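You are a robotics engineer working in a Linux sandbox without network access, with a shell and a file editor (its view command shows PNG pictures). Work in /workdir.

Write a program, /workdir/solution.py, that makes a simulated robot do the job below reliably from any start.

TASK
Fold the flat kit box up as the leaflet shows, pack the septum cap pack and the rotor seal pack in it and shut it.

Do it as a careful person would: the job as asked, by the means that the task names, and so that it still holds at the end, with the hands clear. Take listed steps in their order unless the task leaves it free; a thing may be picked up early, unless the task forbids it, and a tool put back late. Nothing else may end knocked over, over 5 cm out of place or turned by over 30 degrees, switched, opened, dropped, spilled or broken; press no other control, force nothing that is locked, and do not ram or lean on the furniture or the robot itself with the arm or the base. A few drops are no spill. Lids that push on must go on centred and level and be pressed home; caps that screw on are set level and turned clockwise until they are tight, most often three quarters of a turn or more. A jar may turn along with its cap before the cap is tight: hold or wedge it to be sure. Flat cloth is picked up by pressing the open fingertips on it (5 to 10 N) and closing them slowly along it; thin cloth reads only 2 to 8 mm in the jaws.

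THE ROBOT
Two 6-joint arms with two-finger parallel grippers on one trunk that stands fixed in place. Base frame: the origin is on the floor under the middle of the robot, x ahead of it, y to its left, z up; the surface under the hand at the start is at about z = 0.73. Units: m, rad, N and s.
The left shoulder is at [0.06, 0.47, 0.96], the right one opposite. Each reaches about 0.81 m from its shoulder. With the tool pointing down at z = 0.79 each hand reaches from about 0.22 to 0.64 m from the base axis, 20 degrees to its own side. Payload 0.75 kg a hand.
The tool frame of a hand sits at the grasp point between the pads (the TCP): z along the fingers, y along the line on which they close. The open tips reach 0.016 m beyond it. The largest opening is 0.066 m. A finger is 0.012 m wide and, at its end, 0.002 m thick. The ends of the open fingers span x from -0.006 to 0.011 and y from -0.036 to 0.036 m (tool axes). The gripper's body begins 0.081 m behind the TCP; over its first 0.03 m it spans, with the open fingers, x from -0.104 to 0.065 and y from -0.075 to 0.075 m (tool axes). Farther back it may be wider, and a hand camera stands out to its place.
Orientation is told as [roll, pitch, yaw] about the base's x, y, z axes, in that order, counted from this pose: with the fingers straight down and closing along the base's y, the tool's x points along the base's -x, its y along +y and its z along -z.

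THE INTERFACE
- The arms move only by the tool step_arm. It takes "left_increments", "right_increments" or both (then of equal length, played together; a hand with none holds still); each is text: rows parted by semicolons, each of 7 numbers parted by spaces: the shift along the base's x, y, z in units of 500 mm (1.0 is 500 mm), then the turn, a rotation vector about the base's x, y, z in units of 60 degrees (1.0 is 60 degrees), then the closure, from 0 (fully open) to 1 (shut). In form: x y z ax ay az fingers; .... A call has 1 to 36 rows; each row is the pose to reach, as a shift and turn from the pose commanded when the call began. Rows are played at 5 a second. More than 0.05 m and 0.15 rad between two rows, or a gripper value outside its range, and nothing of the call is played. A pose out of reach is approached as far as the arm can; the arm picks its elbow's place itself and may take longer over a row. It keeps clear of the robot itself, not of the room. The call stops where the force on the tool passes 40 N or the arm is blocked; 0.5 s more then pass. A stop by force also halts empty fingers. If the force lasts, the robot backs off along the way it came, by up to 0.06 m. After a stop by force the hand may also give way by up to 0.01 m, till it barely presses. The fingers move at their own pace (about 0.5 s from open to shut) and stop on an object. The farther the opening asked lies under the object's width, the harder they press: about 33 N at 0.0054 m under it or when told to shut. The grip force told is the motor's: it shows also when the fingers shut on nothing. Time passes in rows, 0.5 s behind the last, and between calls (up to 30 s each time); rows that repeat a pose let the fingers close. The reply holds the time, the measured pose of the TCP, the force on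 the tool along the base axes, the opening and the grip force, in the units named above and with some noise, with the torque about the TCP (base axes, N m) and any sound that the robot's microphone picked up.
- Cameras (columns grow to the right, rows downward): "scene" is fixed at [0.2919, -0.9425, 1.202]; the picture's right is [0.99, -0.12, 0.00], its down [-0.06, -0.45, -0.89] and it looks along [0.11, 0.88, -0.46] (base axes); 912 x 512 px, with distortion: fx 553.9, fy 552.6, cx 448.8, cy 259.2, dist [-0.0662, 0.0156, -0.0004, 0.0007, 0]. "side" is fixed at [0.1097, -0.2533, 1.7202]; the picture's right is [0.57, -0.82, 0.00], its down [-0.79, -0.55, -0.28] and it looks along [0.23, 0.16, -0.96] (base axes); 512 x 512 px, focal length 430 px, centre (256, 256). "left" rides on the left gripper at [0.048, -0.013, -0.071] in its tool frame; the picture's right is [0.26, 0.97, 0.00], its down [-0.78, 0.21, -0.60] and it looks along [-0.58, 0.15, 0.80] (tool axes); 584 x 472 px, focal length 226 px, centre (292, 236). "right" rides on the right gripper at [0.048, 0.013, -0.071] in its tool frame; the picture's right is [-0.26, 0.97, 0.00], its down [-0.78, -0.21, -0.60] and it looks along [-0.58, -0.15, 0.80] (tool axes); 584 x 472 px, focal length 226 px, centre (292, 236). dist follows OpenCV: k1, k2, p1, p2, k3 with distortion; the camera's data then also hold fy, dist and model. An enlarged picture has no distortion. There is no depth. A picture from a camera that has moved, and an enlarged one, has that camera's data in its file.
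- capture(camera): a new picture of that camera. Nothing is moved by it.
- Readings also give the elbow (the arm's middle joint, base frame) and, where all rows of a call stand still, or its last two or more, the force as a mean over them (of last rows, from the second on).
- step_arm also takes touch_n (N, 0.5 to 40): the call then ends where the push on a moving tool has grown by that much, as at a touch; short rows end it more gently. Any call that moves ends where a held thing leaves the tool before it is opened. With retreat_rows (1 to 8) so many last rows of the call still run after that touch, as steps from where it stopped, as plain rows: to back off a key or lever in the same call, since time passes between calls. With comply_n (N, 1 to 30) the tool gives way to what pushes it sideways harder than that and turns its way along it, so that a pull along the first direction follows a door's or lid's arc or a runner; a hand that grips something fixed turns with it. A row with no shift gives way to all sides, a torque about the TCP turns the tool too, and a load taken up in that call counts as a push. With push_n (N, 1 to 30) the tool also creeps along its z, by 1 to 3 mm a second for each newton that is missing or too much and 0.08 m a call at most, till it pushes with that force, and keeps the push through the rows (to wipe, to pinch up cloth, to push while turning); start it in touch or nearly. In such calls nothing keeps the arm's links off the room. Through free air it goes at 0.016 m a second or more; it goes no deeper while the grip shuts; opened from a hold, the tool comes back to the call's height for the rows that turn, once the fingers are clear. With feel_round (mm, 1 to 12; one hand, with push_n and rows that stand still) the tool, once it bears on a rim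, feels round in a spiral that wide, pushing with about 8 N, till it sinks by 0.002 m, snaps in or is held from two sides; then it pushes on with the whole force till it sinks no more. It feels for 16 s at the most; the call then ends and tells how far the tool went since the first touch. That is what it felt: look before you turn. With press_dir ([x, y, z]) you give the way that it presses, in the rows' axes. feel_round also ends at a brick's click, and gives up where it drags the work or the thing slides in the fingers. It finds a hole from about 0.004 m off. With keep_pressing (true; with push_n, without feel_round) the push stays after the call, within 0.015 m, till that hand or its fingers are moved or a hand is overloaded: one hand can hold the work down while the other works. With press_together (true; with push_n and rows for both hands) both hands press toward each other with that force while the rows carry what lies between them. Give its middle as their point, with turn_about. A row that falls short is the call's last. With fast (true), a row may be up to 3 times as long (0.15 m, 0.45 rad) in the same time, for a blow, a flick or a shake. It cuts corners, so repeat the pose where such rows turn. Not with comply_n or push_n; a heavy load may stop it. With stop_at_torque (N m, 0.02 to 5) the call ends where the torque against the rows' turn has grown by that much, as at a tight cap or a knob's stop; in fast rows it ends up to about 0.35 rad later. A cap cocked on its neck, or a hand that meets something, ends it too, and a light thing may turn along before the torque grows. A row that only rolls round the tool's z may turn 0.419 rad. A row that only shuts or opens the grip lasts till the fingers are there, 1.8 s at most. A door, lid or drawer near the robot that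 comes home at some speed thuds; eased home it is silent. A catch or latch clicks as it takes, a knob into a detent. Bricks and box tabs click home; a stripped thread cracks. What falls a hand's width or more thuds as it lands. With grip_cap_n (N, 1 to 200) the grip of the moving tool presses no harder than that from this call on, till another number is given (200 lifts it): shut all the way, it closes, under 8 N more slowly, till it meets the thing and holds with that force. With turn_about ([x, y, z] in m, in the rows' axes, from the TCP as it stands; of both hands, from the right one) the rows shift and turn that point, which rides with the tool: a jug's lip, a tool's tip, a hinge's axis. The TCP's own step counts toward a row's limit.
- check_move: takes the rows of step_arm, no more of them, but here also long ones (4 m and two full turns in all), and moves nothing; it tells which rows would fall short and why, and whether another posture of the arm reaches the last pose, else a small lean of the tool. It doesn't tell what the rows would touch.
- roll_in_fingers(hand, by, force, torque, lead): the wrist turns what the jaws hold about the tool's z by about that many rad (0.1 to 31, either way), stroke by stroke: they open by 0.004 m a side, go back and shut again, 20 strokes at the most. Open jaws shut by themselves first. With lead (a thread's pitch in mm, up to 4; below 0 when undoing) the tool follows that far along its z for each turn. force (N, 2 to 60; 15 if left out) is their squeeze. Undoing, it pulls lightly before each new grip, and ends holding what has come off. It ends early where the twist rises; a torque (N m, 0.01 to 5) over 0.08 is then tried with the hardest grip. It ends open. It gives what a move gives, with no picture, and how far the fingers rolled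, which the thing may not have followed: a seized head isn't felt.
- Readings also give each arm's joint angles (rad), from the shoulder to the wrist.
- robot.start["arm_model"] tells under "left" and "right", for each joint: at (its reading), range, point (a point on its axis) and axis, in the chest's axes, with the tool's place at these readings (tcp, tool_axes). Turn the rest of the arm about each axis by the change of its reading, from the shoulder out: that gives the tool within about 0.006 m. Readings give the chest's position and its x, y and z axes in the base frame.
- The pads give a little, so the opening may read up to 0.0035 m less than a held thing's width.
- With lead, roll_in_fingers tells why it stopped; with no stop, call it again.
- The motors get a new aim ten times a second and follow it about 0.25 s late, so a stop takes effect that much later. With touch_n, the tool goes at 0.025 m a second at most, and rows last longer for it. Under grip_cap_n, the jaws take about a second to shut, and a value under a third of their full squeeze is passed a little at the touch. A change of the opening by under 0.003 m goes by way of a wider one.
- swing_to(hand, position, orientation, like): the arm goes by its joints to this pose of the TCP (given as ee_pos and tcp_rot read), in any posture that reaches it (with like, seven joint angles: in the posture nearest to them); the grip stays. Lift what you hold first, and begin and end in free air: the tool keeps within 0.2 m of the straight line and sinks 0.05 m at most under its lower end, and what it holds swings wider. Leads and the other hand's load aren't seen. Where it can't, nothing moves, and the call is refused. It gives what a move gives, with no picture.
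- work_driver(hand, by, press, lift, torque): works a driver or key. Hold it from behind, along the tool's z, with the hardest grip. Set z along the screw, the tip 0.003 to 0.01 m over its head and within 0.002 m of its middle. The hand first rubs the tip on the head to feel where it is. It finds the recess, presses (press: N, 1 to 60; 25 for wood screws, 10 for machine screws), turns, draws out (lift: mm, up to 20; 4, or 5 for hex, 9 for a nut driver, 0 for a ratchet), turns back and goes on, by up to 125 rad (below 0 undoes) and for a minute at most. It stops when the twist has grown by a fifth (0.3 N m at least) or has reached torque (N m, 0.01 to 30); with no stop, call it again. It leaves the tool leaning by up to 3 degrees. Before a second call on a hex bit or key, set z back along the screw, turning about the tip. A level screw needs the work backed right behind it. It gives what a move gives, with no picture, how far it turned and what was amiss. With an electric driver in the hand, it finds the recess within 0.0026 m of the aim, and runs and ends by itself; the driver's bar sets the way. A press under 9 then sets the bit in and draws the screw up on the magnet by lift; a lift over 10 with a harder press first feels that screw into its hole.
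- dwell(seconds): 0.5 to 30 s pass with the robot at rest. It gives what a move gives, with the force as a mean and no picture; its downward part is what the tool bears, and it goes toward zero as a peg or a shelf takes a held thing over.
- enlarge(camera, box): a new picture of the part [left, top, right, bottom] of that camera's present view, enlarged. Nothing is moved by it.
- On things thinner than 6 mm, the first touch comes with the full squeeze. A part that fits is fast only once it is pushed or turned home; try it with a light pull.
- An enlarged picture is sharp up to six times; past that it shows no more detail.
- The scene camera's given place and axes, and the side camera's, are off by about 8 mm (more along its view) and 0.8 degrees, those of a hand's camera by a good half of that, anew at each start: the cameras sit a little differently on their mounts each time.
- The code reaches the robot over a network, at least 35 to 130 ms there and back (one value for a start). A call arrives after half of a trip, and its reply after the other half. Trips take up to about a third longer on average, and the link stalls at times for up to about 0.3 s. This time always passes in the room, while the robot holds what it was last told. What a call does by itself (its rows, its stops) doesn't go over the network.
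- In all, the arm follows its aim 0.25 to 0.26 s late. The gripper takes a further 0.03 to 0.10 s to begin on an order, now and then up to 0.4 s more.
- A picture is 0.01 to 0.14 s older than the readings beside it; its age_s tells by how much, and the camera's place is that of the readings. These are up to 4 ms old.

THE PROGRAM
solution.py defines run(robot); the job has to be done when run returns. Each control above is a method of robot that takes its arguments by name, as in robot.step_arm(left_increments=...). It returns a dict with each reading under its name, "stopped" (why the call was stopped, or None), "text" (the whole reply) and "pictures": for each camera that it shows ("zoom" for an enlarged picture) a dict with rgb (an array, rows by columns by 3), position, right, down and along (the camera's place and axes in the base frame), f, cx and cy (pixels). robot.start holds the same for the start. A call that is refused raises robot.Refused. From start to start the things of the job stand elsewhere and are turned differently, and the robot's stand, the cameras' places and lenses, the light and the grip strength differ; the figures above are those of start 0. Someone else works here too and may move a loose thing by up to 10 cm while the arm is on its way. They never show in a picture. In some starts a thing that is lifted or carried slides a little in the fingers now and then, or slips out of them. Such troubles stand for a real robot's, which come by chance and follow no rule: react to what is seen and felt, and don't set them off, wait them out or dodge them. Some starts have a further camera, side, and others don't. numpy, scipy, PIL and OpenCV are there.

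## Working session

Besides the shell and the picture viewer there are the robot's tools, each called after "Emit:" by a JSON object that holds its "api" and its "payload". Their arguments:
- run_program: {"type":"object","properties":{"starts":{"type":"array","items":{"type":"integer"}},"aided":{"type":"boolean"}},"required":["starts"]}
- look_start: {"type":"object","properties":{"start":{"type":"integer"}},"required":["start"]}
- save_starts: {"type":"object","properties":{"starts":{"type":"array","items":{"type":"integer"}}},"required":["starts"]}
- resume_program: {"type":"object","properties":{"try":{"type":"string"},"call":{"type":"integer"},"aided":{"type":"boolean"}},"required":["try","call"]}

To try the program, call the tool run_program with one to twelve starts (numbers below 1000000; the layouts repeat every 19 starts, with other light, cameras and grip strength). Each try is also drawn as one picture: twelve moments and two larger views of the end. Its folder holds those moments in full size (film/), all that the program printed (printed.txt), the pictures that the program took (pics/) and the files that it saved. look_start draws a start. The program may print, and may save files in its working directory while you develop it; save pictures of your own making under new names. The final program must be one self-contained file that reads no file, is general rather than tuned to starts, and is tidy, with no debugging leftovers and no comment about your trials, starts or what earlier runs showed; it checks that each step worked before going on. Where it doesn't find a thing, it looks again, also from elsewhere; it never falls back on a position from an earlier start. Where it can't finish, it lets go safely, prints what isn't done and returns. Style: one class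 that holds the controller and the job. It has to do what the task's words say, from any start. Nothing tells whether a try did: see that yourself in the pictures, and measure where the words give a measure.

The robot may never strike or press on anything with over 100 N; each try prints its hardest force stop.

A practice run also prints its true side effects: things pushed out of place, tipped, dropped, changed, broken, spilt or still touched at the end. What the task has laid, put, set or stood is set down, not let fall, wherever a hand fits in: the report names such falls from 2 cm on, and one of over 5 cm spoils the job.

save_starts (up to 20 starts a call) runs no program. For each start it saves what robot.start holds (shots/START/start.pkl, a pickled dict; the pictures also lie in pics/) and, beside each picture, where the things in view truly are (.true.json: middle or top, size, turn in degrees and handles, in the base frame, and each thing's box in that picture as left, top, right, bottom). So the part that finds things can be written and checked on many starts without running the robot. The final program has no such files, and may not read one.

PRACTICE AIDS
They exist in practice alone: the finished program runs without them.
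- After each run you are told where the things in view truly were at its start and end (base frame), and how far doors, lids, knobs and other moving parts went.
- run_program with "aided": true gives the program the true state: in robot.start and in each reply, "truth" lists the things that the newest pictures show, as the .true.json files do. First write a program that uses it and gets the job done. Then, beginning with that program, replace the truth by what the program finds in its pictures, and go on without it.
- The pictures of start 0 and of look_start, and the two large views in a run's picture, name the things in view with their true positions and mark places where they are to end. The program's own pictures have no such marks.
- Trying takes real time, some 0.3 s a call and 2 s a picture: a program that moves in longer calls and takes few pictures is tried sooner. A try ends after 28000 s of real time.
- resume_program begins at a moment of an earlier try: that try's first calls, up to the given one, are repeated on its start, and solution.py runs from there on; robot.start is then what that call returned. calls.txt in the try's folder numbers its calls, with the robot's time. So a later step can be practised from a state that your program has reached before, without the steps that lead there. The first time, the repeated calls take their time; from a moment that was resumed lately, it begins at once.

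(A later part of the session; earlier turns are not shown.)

```bash
cd /workdir; cat dev/lib.py; cat dev/box.py
```

```text
import numpy as np, pickle, cv2, json
from scipy.spatial.transform import Rotation as Rot
R0=np.diag([-1.,1.,-1.])
def rv(v): return Rot.from_rotvec(np.asarray(v,float)).as_matrix()
def vr(R): return Rot.from_matrix(R).as_rotvec()
def rz(d): return rv([0,0,np.radians(d)])
def rx(d): return rv([np.radians(d),0,0])
def ry(d): return rv([0,np.radians(d),0])
def unit(v): v=np.asarray(v,float); return v/np.linalg.norm(v)
def tool(z,y):
    z=unit(z); y=np.asarray(y,float); y=unit(y-z*(y@z)); return np.column_stack([np.cross(y,z),y,z])
def rpy2R(a): return Rot.from_euler('xyz',a).as_matrix()@R0
def R2rpy(R): return Rot.from_matrix(R@R0).as_euler('xyz')
np.set_printoptions(precision=4,suppress=True,linewidth=200)
class Abort(Exception): pass
class Bot:
    strict=True
    def __init__(s,robot):
        s.rb=robot; s.r=robot.start; s.hist=[]; s.seen=set(); s.logf=open('log.txt','a'); s.n=0
        s.cmd={h:s.pose(h) for h in('left','right')}
        s.g={h:(1. if s.r[h+'_gripper_width']<0.005 else 1-s.r[h+'_gripper_width']/0.066) for h in s.cmd}
        s.g={h:float(np.clip(v,0,1)) for h,v in s.g.items()}
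        s.T={}; s.upd(s.r)
    def log(s,*a): print(*a,file=s.logf,flush=True)
    def upd(s,r):
        for t in r.get('truth',[]) or []: s.T[t['name'].replace('flat kit box ','')]=t
    def pose(s,h): return np.array(s.r[h+'_ee_pos']),rpy2R(s.r[h+'_tcp_rot'])
    def F(s,h): return np.array(s.r[h+'_contact_force'])
    def q(s,h): return np.array(s.r[h+'_joint angles'])
    def angles(s):
        return ' '.join(f"{''.join(w[0] for w in n.split())}={t['now']:.0f}" for n,t in sorted(s.T.items()) if 'now' in t)+f" box={s.T['flat kit box']['centre']},{s.T['flat kit box']['yaw']},{s.T['flat kit box']['tilt']}"
    def play(s,left=None,right=None,**o):
        P={h:v for h,v in(('left',left),('right',right)) if v}
        n=max(map(len,P.values()))
        P={h:list(v)+[v[-1]]*(n-len(v)) for h,v in P.items()}
        Q={h:[] for h in P}
        for i in range(n):
            A={h:(Q[h][-1][:2] if i else s.cmd[h]) for h in P}
            m=int(max(max(np.linalg.norm(P[h][i][0]-A[h][0])/.047,np.linalg.norm(vr(P[h][i][1]@A[h][1].T))/.143) for h in P))+1
            for h in P:
                p,R,g=P[h][i]; d=vr(R@A[h][1].T); Q[h]+=[(A[h][0]+(p-A[h][0])*k/m,rv(d*k/m)@A[h][1],g) for k in range(1,m+1)]
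        P=Q; n=max(map(len,P.values()))
        for a in range(0,n,36):
            kw={}
            for h,v in P.items():
                p0,Q0=s.cmd[h]
                kw[h+'_increments']=';'.join(' '.join(f'{x:.5f}' for x in[*((p-p0)/.5),*(vr(R@Q0.T)/(np.pi/3)),g]) for p,R,g in v[a:a+36])
            s.r=s.rb.step_arm(**kw,**o); s.upd(s.r); s.n+=1
            for h,v in P.items():
                p,R,g=v[a:a+36][-1]; s.g[h]=g
                s.cmd[h]=s.pose(h) if s.r['stopped'] else (p,R)
            s.hist.append(dict(r={k:v for k,v in s.r.items() if k!='pictures'},cmd=dict(s.cmd)))
            tx=' | '.join(l for l in s.r['text'].split('\n') if l and not l.startswith(('time_s','left_','right_','chest','left joints','right joints','stops so far')))
            if tx and not s.r['stopped']: s.log('  TEXT',s.n,tx[:400])
            s.hist[-1].update(n=s.n,rows={h:v[a:a+36] for h,v in P.items()},opt=o); s.save()
            if s.strict and (tx or s.r['stopped']): s.log('ABORT',s.n,s.r['stopped']); raise Abort
            if s.r['stopped']: s.log('  stopped:',s.n,s.r['stopped'][:110]); break
        return s.r
    def line(s,h,p=None,R=None,g=None,v=0.15,w=0.6,start=None):
        p0,Q0=start or s.cmd[h]
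        p=p0 if p is None else np.asarray(p,float); R=Q0 if R is None else R; g=s.g[h] if g is None else g
        d=vr(R@Q0.T); n=int(max(1,np.ceil(np.linalg.norm(p-p0)/(v*.2)),np.ceil(np.linalg.norm(d)/(w*.2))))
        return [(p0+(p-p0)*k/n,rv(d*k/n)@Q0,g) for k in range(1,n+1)]
    def go(s,h,p=None,R=None,g=None,v=0.15,w=0.6,hold=0,**o):
        L=s.line(h,p,R,g,v,w); return s.play(**{h:L+[L[-1]]*hold},**o)
    def by(s,h,d,**o): return s.go(h,s.cmd[h][0]+np.asarray(d,float),**o)
    def fine(s,h,p,R,n=3,tol=0.001,**o):
        p=np.asarray(p,float); s.go(h,p,R,**o)
        for i in range(n):
            pm,Rm=s.pose(h); e=p-pm; E=R@Rm.T
            if np.linalg.norm(e)<tol and np.linalg.norm(vr(E))<0.015: break
            s.go(h,s.cmd[h][0]+e,E@s.cmd[h][1])
    def cap(s,c):
        r=s.rb.capture(camera=c); s.upd(r); s.n+=1; return r['pictures'][c]
    def zoom(s,c,box):
        r=s.rb.enlarge(camera=c,box=[float(b) for b in box]); s.upd(r); s.n+=1; return r['pictures']['zoom']
    def look(s,c,P,half):
        pic=s.rb.start['pictures'].get(c) if s.rb.start.get('pictures') else None
        if pic is None:
            if not hasattr(s,'_'+c): setattr(s,'_'+c,s.cap(c))
            pic=getattr(s,'_'+c)
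        u=proj(pic,P); d=(np.asarray(P)-pic['position'])@pic['along']; r=half*pic['f']/d
        H,W=pic['rgb'].shape[:2]
        return s.zoom(c,[max(0,u[0]-r),max(0,u[1]-r),min(W,u[0]+r),min(H,u[1]+r)])
    def save(s): pickle.dump(s.hist,open('hist.pkl','wb'))
def proj(pic,P):
    P=np.asarray(P,float)-pic['position']; d=P@pic['along']
    x,y=P@pic['right']/d,P@pic['down']/d
    if pic.get('dist') is not None:
        k1,k2,p1,p2,k3=pic['dist']; r=x*x+y*y; m=1+k1*r+k2*r*r+k3*r**3
        x,y=x*m+2*p1*x*y+p2*(r+2*x*x),y*m+p1*(r+2*y*y)+2*p2*x*y
    return np.stack([pic['cx']+pic['f']*x,pic['cy']+pic.get('fy',pic['f'])*y],-1)
def loadpic(png):
    J={k:(np.array(v) if isinstance(v,list) else v) for k,v in json.load(open(png.replace('.png','.json'))).items()}
    J['rgb']=cv2.imread(png)[...,::-1].copy(); return J
class Frame:
    def __init__(s,b):
        t=b.T['flat kit box']; s.o=np.array([*t['centre'][:2],0.73]); s.R=rz(t['yaw']-180)
    def p(s,x,y,z): return s.o+s.R@np.array([x,y,z])/1000
    def d(s,*v): return s.R@np.array(v,float)
    def inv(s,p): return s.R.T@(p-s.o)*1000
    def tool(s,z,y): return s.R@tool(z,y)
TIP=np.array([0.0025,0,0.016])
def tcp(tip,R): return tip-R@TIP
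def tip(b,h): p,R=b.pose(h); return p+R@TIP
def sind(a): return np.sin(np.radians(a))
def cosd(a): return np.cos(np.radians(a))
SH={'left':np.array([0.06,0.47,0.96]),'right':np.array([0.06,-0.47,0.96])}
SG={'left':-1,'right':1}
LU,LF,LW,OFF=np.hypot(.3,.06),0.3,0.1997,np.arctan2(.06,.3)
QLO=np.array([-3.054,-1.815,0.035,-3.054,-1.8326,-3.054]);QHI=np.array([3.054,1.2217,3.1067,3.054,2.199,3.054])
def Z(a): c,s=np.cos(a),np.sin(a); return np.array([[c,-s,0],[s,c,0],[0,0,1]])
def Y(a): c,s=np.cos(a),np.sin(a); return np.array([[c,0,s],[0,1,0],[-s,0,c]])
def q6(q): return np.delete(np.asarray(q,float),2) if len(q)==7 else np.asarray(q,float)
def fk(h,q,full=False):
    q=q6(q); g=SG[h]; A=Z(g*q[0]); e=SH[h]+A@Y(q[1]+OFF)@[0,0,LU]; Bm=A@Y(q[1]+q[2]); w=e+Bm@[0,0,LF]
    R=Bm@Z(g*q[3])@Y(q[4])@Z(g*q[5])
    return (w+R[:,2]*LW,R,e,w) if full else (w+R[:,2]*LW,R)
def ik(h,p,R,near=None):
    g=SG[h]; w=p-R[:,2]*LW-SH[h]; r=np.hypot(*w[:2]); D=np.linalg.norm(w)
    c=(D*D-LU*LU-LF*LF)/(2*LU*LF)
    if abs(c)>1: return None
    bend=np.arccos(c); up=np.arctan2(r,w[2])-np.arctan2(LF*np.sin(bend),LU+LF*c)
    q1=np.arctan2(w[1],w[0]); q2=up-OFF; q3=bend+OFF
    M=(Z(q1)@Y(q2+q3)).T@R
    q5=np.arccos(np.clip(M[2,2],-1,1)); q4=np.arctan2(M[1,2],M[0,2]); q7=np.arctan2(M[2,1],-M[2,0])
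    return np.array([g*q1,q2,q3,g*q4,q5,g*q7])
def margin(h,p,R):
    q=ik(h,p,R)
    return -1 if q is None else min((q-QLO).min(),(QHI-q).min())
def jac(h,q,off=np.zeros(3)):
    p,R=fk(h,q); p=p+R@off; J=np.zeros((6,6)); q=q6(q)
    for i in range(6):
        d=np.zeros(6); d[i]=1e-5; p2,R2=fk(h,q+d); J[:3,i]=(p2+R2@off-p)/1e-5; J[3:,i]=vr(R2@R.T)/1e-5
    return J
K=np.array([43,265,227,10.4,37,10.4])
def with_force(h,p,R,F):
    q=ik(h,p,R); return fk(h,q+(jac(h,q,TIP)[:3].T@np.asarray(F,float))/K)
from lib import *
from scipy import ndimage
TH=3.0
def sym(h): return h+[(-x,y) for x,y in h[::-1]]
# name: parent, hinge point, outward direction, outline (mm, flat)
PAN={'base':(None,None,None,sym([(81.5,-71.7),(81.5,71.6)]))}
PAN['front']=('base',(0,71.6),(0,1),sym([(81.5,71.6),(83,78),(83,119.8)]))
PAN['top']=('front',(0,119.8),(0,1),sym([(78.5,119.8),(78.5,126.3)]))
PAN['inner']=('top',(0,126.3),(0,1),sym([(78.5,126.3),(76,173),(63,173),(60.5,176),(29,176),(27,173)]))
PAN['back']=('base',(0,-71.7),(0,-1),sym([(81,-119.5),(81,-71.7)]))
PAN['lid']=('back',(0,-119.5),(0,-1),sym([(77,-252.4),(77,-119.5)]))
PAN['flap']=('lid',(0,-252.4),(0,-1),sym([(60,-291),(71.5,-252.4)]))
for n,s in(('+',1),('-',-1)):
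    m=lambda P:[(s*x,y) for x,y in P][::s]
    PAN['side'+n]=('base',(s*81.5,0),(s,0),m([(81.5,-68.2),(129.3,-68.2),(129.3,68.2),(81.5,68.2)]))
    PAN['fear'+n]=('side'+n,(0,68.2),(0,1),m([(84.5,68.2),(127.5,68.2),(127.5,108.5),(118,128),(84.5,128)]))
    PAN['bear'+n]=('side'+n,(0,-68.2),(0,-1),m([(84.5,-123),(117.5,-123),(127.5,-103),(127.5,-68.2),(84.5,-68.2)]))
    PAN['wing'+n]=('lid',(s*76.7,0),(s,0),m([(76.7,-245),(116,-230),(116,-169),(108,-153),(100,-141.5),(91,-132),(83,-126.5),(76.7,-126)]))
TRUE={'front':'front wall','top':'wall top','inner':'inner wall','back':'back wall','lid':'lid','flap':'lid flap'}
for n,w in(('+','left'),('-','right')): TRUE.update({'side'+n:w+' side','fear'+n:w+' front ear','bear'+n:w+' back ear','wing'+n:w+' lid wing'})
def frames(ang):
    T={'base':np.eye(4)}
    for n,(par,p,d,_) in PAN.items():
        if par is None: continue
        M=np.eye(4); R=rv(np.array([d[1],-d[0],0])*np.radians(ang.get(n,0))); o=np.array([*p,TH/2]); M[:3,:3]=R; M[:3,3]=o-R@o; T[n]=T[par]@M
    return T
def truepose(T):
    A=[];Bv=[]
    for n,c in {'flat kit box':(0,0),'back wall':(0,-95.8),'front wall':(0,95.8),'inner wall':(0,150.3),'lid':(0,-186.4),'lid flap':(0,-272.3),'left side':(105.5,0),'right side':(-105.5,0),'left back ear':(105.5,-95.1),'right back ear':(-105.5,-95.1),'left front ear':(105.5,97.5),'right front ear':(-105.5,97.5),'left lid wing':(95,-189.3),'right lid wing':(-95,-189.3)}.items():
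        if n in T: A.append(complex(*c)/1000); Bv.append(complex(*T[n]['centre'][:2]))
    A=np.array(A);Bv=np.array(Bv); r=np.sum((Bv-Bv.mean())*np.conj(A-A.mean())); r/=abs(r); o=Bv.mean()-r*A.mean()
    return np.array([o.real,o.imag,np.angle(r)])
def outline(step=4):
    from matplotlib_free import inside
def inside(poly,P):
    x,y=P[...,0],P[...,1]; c=np.zeros(x.shape,bool)
    for (a,b),(e,f) in zip(poly,poly[1:]+poly[:1]):
        if b!=f: c^=((b>y)!=(f>y))&(x<(e-a)*(y-b)/(f-b)+a)
    return c
def flat_samples(step=4):
    P=[];N=[];ID=[]
    polys=[(n,v[3]) for n,v in PAN.items()]+[('slot',[(26,63),(26,68),(63,68),(63,63)]),('slot',[(-63,63),(-63,68),(-26,68),(-26,63)])]
    for n,poly in polys:
        for k,(a,b) in enumerate(zip(poly,poly[1:]+poly[:1])):
            a=np.array(a,float);b=np.array(b,float);L=np.linalg.norm(b-a);d=(b-a)/L;m=max(1,int(L/step))
            for t in (np.arange(m)+.5)/m:
                p=a+(b-a)*t; nn=np.array([d[1],-d[0]])
                if n=='slot' or not any(inside(v[3],p+nn*1.) for v in PAN.values()): P.append([*p,TH]);N.append([*nn,0]);ID.append((n,k))
    return np.array(P),np.array(N),ID
def classes(rgb):
    f=cv2.GaussianBlur(rgb.astype('f'),(0,0),.7)+4; R,G,Bl=f[...,0],f[...,1],f[...,2]
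    a=np.log(R/G); b=np.log(G/Bl); sg=lambda x:1/(1+np.exp(-np.clip(x,-20,20)))
    green=sg((-a-.05)/.02)*sg((b-.08)/.03)*sg((G-30)/5)
    card=sg((a+.03)/.02)*sg((b-.1)/.03)*sg((R-95)/10)*sg((.55-a)/.03)
    return card,green,f
def moved(pic,x):
    E=rv(x[3:6]); q=dict(pic); q['position']=pic['position']+x[:3]
    for k in('right','down','along'): q[k]=E@pic[k]
    return q
def samp(im,uv): return cv2.remap(im,(uv[...,0]-.5).astype('f'),(uv[...,1]-.5).astype('f'),cv2.INTER_LINEAR,borderMode=cv2.BORDER_CONSTANT,borderValue=0)
FP,FN,FID=flat_samples()
def fitcam(pic,pose,sp=.012,sr=.07):
    card,green,f=classes(pic['rgb']); Rb=Z(pose[2]); o=np.array([pose[0],pose[1],.73])
    P=o+FP@Rb.T/1000; N=FN@Rb.T; x=np.zeros(6); H,W=card.shape; lum=f[...,0]
    prior=np.array([1/sp]*3+[1/sr]*3)
    for Wd in [45,35,25,18,12,8,5,4,3,3]:
        c=moved(pic,x); dep=(P-c['position'])@c['along']; u=proj(c,P)
        T=np.cross(N,[0,0,1]); t=proj(c,P+T*1e-3)-u; n=np.stack([t[:,1],-t[:,0]],1); n/=np.linalg.norm(n,axis=1)[:,None]
        n*=np.sign(np.sum(n*(proj(c,P+N*1e-3)-u),1))[:,None]
        ok=(dep>.03)&(u[:,0]>3)&(u[:,0]<W-3)&(u[:,1]>3)&(u[:,1]<H-3)
        ts=np.arange(-Wd-14,Wd+14.1,.5); uv=u[:,None]+n[:,None]*ts[None,:,None]
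        C=samp(card,uv); G=samp(green,uv); L=samp(lum,uv)
        box=lambda A,a,b:ndimage.uniform_filter1d(A,b-a,axis=1)[:,np.clip(np.arange(len(ts))+(a+b)//2,0,len(ts)-1)]
        gn=np.maximum.reduce([box(G,k,k+4) for k in(2,6,10,14,18)])
        sc=box(C,-8,-2)*(1-box(C,2,5))*gn*np.clip((box(L,-3,-1)-box(L,1,3))/(box(L,-3,-1)+10)*4,0,1)
        gr=(np.roll(L,1,1)-np.roll(L,-1,1)); sc=sc*np.clip(gr,0,None)**.5*np.exp(-.5*(ts/Wd/1.2)**2)*(np.abs(ts)<=Wd)
        k=sc.argmax(1); i=np.arange(len(k)); ok&=sc[i,k]>1
        m=u+n*ts[k][:,None]
        for it in range(3):
            res=lambda x:np.sum((proj(moved(pic,x),P[ok])-m[ok])*n[ok],1)
            r=res(x); J=np.stack([(res(x+d*1e-5)-r)/1e-5 for d in np.eye(6)],1); s=max(.6,Wd/5)
            w=1/(1+(r/s)**2)/s**2/4
            A=J.T@(J*w[:,None])+np.diag(prior**2); x=x-np.linalg.solve(A,J.T@(w*r)+prior**2*x)
    return x,A,dict(u=proj(moved(pic,x),P),ok=ok,r=r,n=n,dep=dep)
```

```bash
cd /workdir; cat dev/ctl.py; cat dev/job.py; cat solution.py
```

```text
from box import *
from scipy.optimize import least_squares
KJ=np.array([43,200,170,10.4,37,10.4]); BAND=np.array([.002,.011,.010,.004,.006,.004])
SIGC=np.r_[[.03,.012,.012,.05,.05,.05],[.004]*3,[.008]*3,[.005]*3,[.008]*2]
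def tfk(h,q,th):
    p,R=fk(h,q6(q)+th[:6]); E=rv([*th[15:17],0]); return SH[h]+E@(p-SH[h])+th[12:15],E@R
def tik(h,p,R,th):
    E=rv([*th[15:17],0]); q=ik(h,SH[h]+E.T@(p-th[12:15]-SH[h]),E.T@R); return None if q is None else q-th[:6]
def campred(d,th):
    p0,Q0=fk(d['h'],d['q']);p1,Q1=tfk(d['h'],d['q'],th); cl=d['R'].T@(d['c']-d['p'])
    return np.r_[p1+Q1@(cl+th[6:9])-(p0+Q0@cl),vr(Q1@rv(th[9:12])@Q0.T)]
def sag(q):
    a=np.sin(q[1]+OFF); e=np.sin(q[1]+q[2]); return np.array([0,.018*a+.009*e,.003*e,0,0,0])
class Ctl(Bot):
    def __init__(s,robot,state=None):
        super().__init__(robot)
        s.th={h:np.zeros(17) for h in s.cmd}; s.obs={h:[] for h in s.cmd}; s.f={h:np.zeros(3) for h in s.cmd}; s.bias={h:np.zeros(6) for h in s.cmd}
        s.des={h:s.true(h) for h in s.cmd}; s.marks={}; s.base=0
        if state: s.__dict__.update(pickle.load(open(f'/workdir/runs/{state[0]}/marks.pkl','rb'))[state[1]]); s.n=state[1]
    def mark(s,tag=''):
        import copy
        s.marks[s.n]=copy.deepcopy({k:getattr(s,k) for k in('th','obs','f','bias','des','cmd','g','T')}); pickle.dump(s.marks,open('marks.pkl','wb')); s.log('MARK',s.n,tag)
    def true(s,h): p,R=tfk(h,s.q(h),s.th[h]); return p+R@TIP,R
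    def qof(s,h,t,R): return tik(h,t-R@TIP,R,s.th[h])
    def ok(s,h,t,R,m=.05):
        q=s.qof(h,t,R); return q is not None and min((q-QLO).min(),(QHI-q).min())>m and q[4]>.25 and q[2]>.4
    def swing(s,h,t,R):
        p,Q=fk(h,s.qof(h,t,R)); s.r=s.rb.swing_to(hand=h,position=list(p),orientation=list(R2rpy(Q))); s.n+=1; s.upd(s.r); s.cmd[h]=(p,Q); s.des[h]=(t,R)
    def seg(s,h,t=None,R=None,g=None,F=None,v=.15,w=.6,n=1,start=None):
        t0,Q0,g0,F0=start or (*s.des[h],s.g[h],s.f[h])
        t=t0 if t is None else np.asarray(t,float); R=Q0 if R is None else R; g=g0 if g is None else g; F=F0 if F is None else np.asarray(F,float)
        d=vr(R@Q0.T); n=int(max(n,np.ceil(np.linalg.norm(t-t0)/(v*.2)),np.ceil(np.linalg.norm(d)/(w*.2)),np.ceil(np.linalg.norm(F-F0)/6)))
        return [(t0+(t-t0)*k/n,rv(d*k/n)@Q0,g,F0+(F-F0)*k/n) for k in range(1,n+1)]
    def path(s,h,*legs):
        L=[]
        for k in legs: L+=s.seg(h,start=L[-1] if L else None,**k)
        return L
    def run(s,ff=1,opt={},**paths):
        rows={}
        for h,L in paths.items():
            qp=s.qof(h,*s.des[h]); sg=np.zeros(6); rows[h]=[]
            for t,R,g,F in L:
                q=s.qof(h,t,R)
                if q is None or (q>QHI).any() or (q<QLO).any(): raise RuntimeError(f'unreachable {h} {t} {q}')
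                if q[4]<.22: s.log('near singular',h,q)
                sg=np.clip(sg+(q-qp)/.002,-1,1); qp=q
                qc=q+ff*BAND*sg+s.bias[h]-sag(q)
                if F.any(): qc=qc+jac(h,q,TIP)[:3].T@F/KJ
                rows[h].append((*fk(h,qc),g))
            s.des[h]=L[-1][:2]; s.f[h]=L[-1][3]
        s.play(**rows,**opt)
        if s.r['stopped']:
            for h in paths: s.des[h]=s.true(h); s.f[h]=np.zeros(3)
    def mv(s,h,t=None,R=None,ff=1,**k): s.run(ff=ff,**{h:s.seg(h,t,R,**k)})
    def jmv(s,h,t,R,g=None):
        qa=s.qof(h,*s.des[h]); q=s.qof(h,t,R); n=int(np.abs(q-qa).max()/.08)+3; L=[]
        for i in range(1,n+1): p,Q=tfk(h,qa+(q-qa)*i/n,s.th[h]); L.append((p+Q@TIP,Q,s.g[h] if g is None else g,np.zeros(3)))
        s.run(**{h:L})
    def err(s,h): return q6(s.q(h))-s.qof(h,*s.des[h])
    def trim(s,h):
        s.bias[h]=s.bias[h]-s.err(h)
    def observe(s,h,pose):
        pic=s.cap(h); p,R=s.pose(h); d=dict(h=h,q=q6(s.q(h)),p=p,R=R,c=pic['position'])
        x0=campred(d,s.th[h]); x,A,I=fitcam(moved(pic,x0),pose,*((.004,.02) if len(s.obs[h])>3 else (.012,.07)))
        d['x']=np.r_[x0[:3]+x[:3],vr(rv(x[3:])@rv(x0[3:]))]; d['L']=np.linalg.cholesky(np.linalg.inv(np.linalg.inv(A)+np.diag([.0005**2]*3+[.002**2]*3))).T
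        t=s.true(h)[0]-pic['position']; s.log('obs',h,I['ok'].sum(),((x[:3]+np.cross(x[3:],t))*1000).round(1),np.degrees(x[3:]).round(1),'qerr',(s.err(h)*1000).round())
        s.obs[h].append(d); qd=s.qof(h,*s.des[h])
        f=lambda th:np.concatenate([d['L']@(campred(d,th)-d['x']) for d in s.obs[h]]+[th/SIGC])
        s.th[h]=least_squares(f,s.th[h],x_scale=SIGC,loss='soft_l1',f_scale=2).x
        p,R=tfk(h,qd,s.th[h]); s.des[h]=(p+R@TIP,R)
PIV=dict(front=(0,71.6),top=(0,119.8),inner=(0,126.3),back=(0,-71.7),lid=(0,-119.5),side=(81.5,0),bear=(106.2,-68.2),fear=(106.2,68.2),wing=(76.8,-186.4),flap=(0,-252.4))
class TB(Frame):
    def __init__(s,b,flat=True):
        if flat: s.pose=truepose(b.T)
        else:
            N={t['name'].replace('flat kit box ',''):t for t in b.r['truth']}; F=frames(ang(b)); A=[]; Bv=[]
            for k,v in TRUE.items():
                par=PAN[k][0]
                if v in N and(par=='base' or TRUE[par] in N and k!='inner'):
                    p=PIV[k.strip('+-')]; A.append(complex(*(F[k]@[p[0]*(-1 if k[-1]=='-' else 1),p[1],1.5,1])[:2])/1000); Bv.append(complex(*N[v]['pivot'][:2]))
            t=N['flat kit box']; A=np.array(A+[0]); Bv=np.array(Bv+[complex(*t['centre'][:2])])
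            r=np.sum((Bv-Bv.mean())*np.conj(A-A.mean()))+.01*np.exp(1j*np.radians(t['yaw']-180)); r/=abs(r); o=Bv.mean()-r*A.mean(); s.pose=np.array([o.real,o.imag,np.angle(r)])
        s.o=np.array([*s.pose[:2],.73]); s.R=Z(s.pose[2])
def aim(tilt,az,roll):
    """fingers point down, leaning by tilt so that the tip is toward azimuth az; roll = azimuth of tool y minus 90"""
    z=np.array([sind(tilt)*cosd(az),sind(tilt)*sind(az),-cosd(tilt)])
    return rv(np.radians(tilt)*np.array([sind(az),-cosd(az),0]))@rz(roll)@R0
def ang(b): return {k:b.T[v]['now'] for k,v in TRUE.items() if v in b.T}
def angs(b):
    A=ang(b); P=b.__dict__.setdefault('shown',{}); C={k:v for k,v in A.items() if abs(v-P.get(k,0))>1.5}; P.update(C); return ' '.join(f'{k}={v:.0f}' for k,v in C.items())
def corner(R,g,side):
    """offset from the tip middle to the lowest corner of the finger on the given side (world direction)"""
    sy=np.sign(R[:,1]@side); c=[R@[x,sy*.033*(1-g),0] for x in(-.006,.006)]
    return min(c,key=lambda v:v[2])
def st(b,B,h,tag='',c=0):
    t=b.T['flat kit box']
    b.log(b.n,tag,h[0],'e',(B.inv(b.true(h)[0])-B.inv(b.des[h][0])).round().astype(int),'dR',np.degrees(B.R.T@vr(b.true(h)[1]@b.des[h][1].T)).round(1),'F',b.F(h).round().astype(int),'w',round(b.r[h+'_gripper_width']*1000,1),round(b.r[h+'_grip_force']),angs(b),B.inv(np.array(t['centre'])).round().astype(int)[:2],t['tilt'] or '')
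def dw(b,t): b.r=b.rb.dwell(seconds=t); b.n+=1; b.upd(b.r); b.hist.append(dict(n=b.n,r={k:v for k,v in b.r.items() if k!='pictures'},cmd=dict(b.cmd),rows={},opt={}))
def G(w): return float(np.clip(1-w/66,0,1))
from ctl import *
OTHER={'left':'right','right':'left'}
class Job(Ctl):
    snap=lambda s,*a,**k:None
    def see(s):
        if not hasattr(s.rb,'snap'): s.cap('side'); s.cap('scene')
        s.B=TB(s,False); s.A=ang(s)
    def st(s,h,tag=''): st(s,s.B,h,tag)
    def P(s,h,x,y,z,az=0,wd=0,f=0,rho=0,lean=0,cmd=None,flip=False,**k):
        """pad of finger f (+1: the one toward az, -1, 0: middle) at (x,y), its lowest point at z; rho raises finger +1; lean: tip away from own shoulder"""
        d=np.array([cosd(az),sind(az),0]); e=np.array([-d[1],d[0],0]); out=s.B.R.T@np.array([.6,SG[h]*.8,0]); e*=np.sign(e@out)
        yv=d*cosd(rho)+[0,0,sind(rho)]; zv=(d*sind(rho)-[0,0,cosd(rho)])*cosd(lean)+e*sind(lean)
        R=tool(zv,yv)
        if (R[:,0]@e>0)!=flip: R=tool(zv,-yv)
        p=np.array([x,y,z+6*abs(R[2,0])])-f*yv*wd/2
        return dict(t=s.B.p(*p),R=s.B.R@R,g=G(wd if cmd is None else cmd),**k)
    def do(s,h,*legs,**opt): s.run(opt=opt,**{h:s.path(h,*legs)})
    def up(s,h,z=90):
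        t=s.des[h][0].copy(); t[2]=max(t[2],.73+z/1000); s.do(h,dict(F=[0,0,0]),dict(t=t))
    def to(s,h,k,z=90):
        s.up(h,z); t=k['t'].copy(); t[2]=max(t[2],.73+z/1000); s.jmv(h,t,k['R'],k['g']); s.do(h,dict(k,t=k['t']+[0,0,.006],v=.1)); s.trim(h)
    def park(s,h): s.up(h); s.jmv(h,np.array([.33,-.3*SG[h],.93]),R0)
    def hold(s,h,x,y,z=3,F=12,**k):
        k={'wd':66,'lean':35,**k}; s.to(h,s.P(h,x,y,z+3,**k)); s.do(h,s.P(h,x,y,z,v=.03,**k),dict(F=[0,0,-F]))
    def drag(s,h,pose,at=(0,0),**k):
        s.hold(h,*at,**{'lean':15,**k}); t,R=s.des[h]; E=Z(pose[2]-s.B.pose[2]); o=np.array([*pose[:2],.73])
        s.do(h,dict(t=o+E@(t-s.B.o),R=E@R,v=.06,w=.3),dict(n=2)); s.up(h,40); s.see()
    def flap(s,h,az,at,along,**o):
        """pose maker for a flap whose hinge lies at distance `at` toward az"""
        d=np.array([cosd(az),sind(az)]); c=d*at+np.abs(d[::-1])*along
        return lambda u,z,**k:s.P(h,*(c+d*u),z,az=az,**{**o,**k})
    def press(s,h,k,F=10):
        s.do(h,dict(k,v=.03,F=[0,0,-3])); r=np.linalg.norm(s.F(h)); F=float(np.clip(3+(28-r)/1.8,3,F)); s.do(h,dict(F=[0,0,-F])); s.log('   press',round(r),round(F),s.F(h).round())
    def width(s,h): return s.r[h+'_gripper_width']*1000
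    def lift(s,h,Q,W,top=44):
        s.to(h,Q(W-63,7,f=-1,wd=66,rho=-3.5))
        s.press(h,Q(W-63,3.5,f=-1,wd=66,rho=-3.5)); s.do(h,Q(W-63,3,f=-1,wd=63,rho=-3,cmd=59.5),Q(W-61,3,f=-1,wd=61,rho=-3,cmd=56),dict(n=2)); s.st(h,'closed')
        w=s.width(h); d=w+.5-W; c=56; L=[]
        def pa(a,cmd,**k):
            e=edge(W,a)-[-d,3]; rho=np.degrees(np.arctan2(e[1],e[0]))
            return Q(-d,3+1.5*sind(rho),f=-1,rho=rho,wd=np.linalg.norm(e),cmd=cmd,**k),rho,np.linalg.norm(e)-.5
        for a in[3,6,10,*range(15,100,5)]:
            _,rho,w=pa(a,c)
            if rho>top: break
            if w-c<1.8: c-=3.3
            L.append(pa(a,c)[0])
        s.do(h,*L); s.st(h,'lifted'); s.snap('lifted'); s.letgo(h,Q,d)
    def place(s,pose,at={'left':(0,95),'right':(0,-170)}):
        for h in at: s.hold(h,*at[h],lean=25,wd=20,F=0)
        s.run(**{h:s.seg(h,F=[0,0,-9]) for h in at}); D={h:s.des[h] for h in at}; L={h:[] for h in at}
        n=int(max(np.linalg.norm(pose[:2]-s.B.pose[:2])/.012,abs(pose[2]-s.B.pose[2])/.04))+1
        for k in[*range(1,n+1),n,n]:
            x=s.B.pose+(pose-s.B.pose)*k/n; E=Z(x[2]-s.B.pose[2])
            for h in at: L[h].append((np.array([*x[:2],.73])+E@(D[h][0]-s.B.o),E@D[h][1],s.g[h],s.f[h]))
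        s.run(**L); T={h:s.des[h][0] for h in at}
        for i in range(3):
            e={h:(T[h]-s.true(h)[0])*[1,1,0] for h in at}; s.log('place err',[(v*1000).round()[:2] for v in e.values()])
            if max(map(np.linalg.norm,e.values()))<.004: break
            s.run(**{h:s.seg(h,s.des[h][0]+e[h],v=.04) for h in at})
        s.run(**{h:s.path(h,dict(t=s.true(h)[0]*[1,1,0]+s.des[h][0]*[0,0,1],n=2)) for h in at})
        s.run(**{h:s.path(h,dict(F=[0,0,0]),dict(t=s.des[h][0]+[0,0,.08])) for h in at}); s.see(); s.log('placed',s.B.pose)
    def letgo(s,h,Q,d):
        R=s.B.R.T@s.des[h][1]; rho=np.degrees(np.arcsin(abs(R[2,1]))); w=s.width(h); n=max(1,int((66-w)/6))
        s.do(h,*[Q(-d,3+1.5*sind(rho*(1-k/n)),f=-1,rho=rho*(1-k/n),wd=w+(66-w)*k/n,w=.7) for k in range(1,n+1)],dict(F=[0,0,0]),Q(-d,8,f=-1,wd=66))
    def over(s,h,Q,W,a0,top,rmax=48,rend=40):
        d=62-edge(W,a0)[0]; ov=edge(W,a0)[1]-3; I=np.array([-d,3]); T=[]; free=None
        for a in np.arange(a0,top+.1,.5):
            e=edge(W,a)-I
            if not free:
                rho=np.degrees(np.arctan2(e[1],e[0])-np.arcsin(min(1,ov/np.linalg.norm(e))))
                if rho>rmax: break
                if a-rho>58: free=(a,rho)
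            else: rho=free[1]+(max(rend,free[1])-free[1])*min(1,(a-free[0])/(min(top,125)-free[0]))
            T.append((a,rho,e@[cosd(rho),sind(rho)] if a-rho<90 else (1.5+d*sind(a)+1.5*cosd(a))/sind(a-rho)))
        s.do(h,Q(-d,8,f=-1,wd=66,v=.05)); s.press(h,Q(-d,3,f=-1,wd=66))
        L=[]; c=66
        for a,rho,w in T[:-1:4]+T[-1:]:
            if w-1.5<c-3.3: c=w-1.5
            if a==T[-1][0] and 0<c-(w-1.5)<3.3: c-=3.3
            if not L or G(c)!=L[-1]['g'] or rho>last+4: L.append(Q(-d,3+1.5*sind(rho),f=-1,rho=rho,wd=w,cmd=c)); last=rho
        s.do(h,*L,dict(n=4)); s.st(h,f'over {T[-1][0]:.0f} d={d:.0f}'); s.snap('over'); s.letgo(h,Q,d)
    def fold(s,h,name,az,at,along,W,top,want,**o):
        s.see(); Q=s.flap(h,az,at,along,**o)
        if s.A[name]<15: s.lift(h,Q,W); s.see()
        for i in range(3):
            if s.A[name]>want or s.A[name]<15: break
            s.over(h,Q,W,s.A[name],top); s.see()
        s.up(h)
    def side(s,sg): s.fold('right','side'+'+-'[sg<0],90-90*sg,81.5,-20,47.8,136,65)
    def wing(s,sg): s.fold('right','wing'+'+-'[sg<0],90-90*sg,76.7,-200,39.3,155,75)
    def tuck(s): s.fold('right','flap',-90,252.4,0,38.6,155,75)
def edge(W,a): return np.array([W*cosd(a)+1.5*sind(a),1.5+W*sind(a)-1.5*cosd(a)])
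import sys; sys.path.insert(0,'/workdir/dev')
from job import *
def run(robot):
    b=Job(robot,('012_start4',37)); b.see()
    b.place(np.array([.385,-.07,-.1])); b.park('left'); b.mark()
    b.side(1); b.side(-1); b.mark()
    b.wing(1); b.wing(-1); b.tuck(); b.park('right'); b.see(); b.st('right'); b.mark()
```

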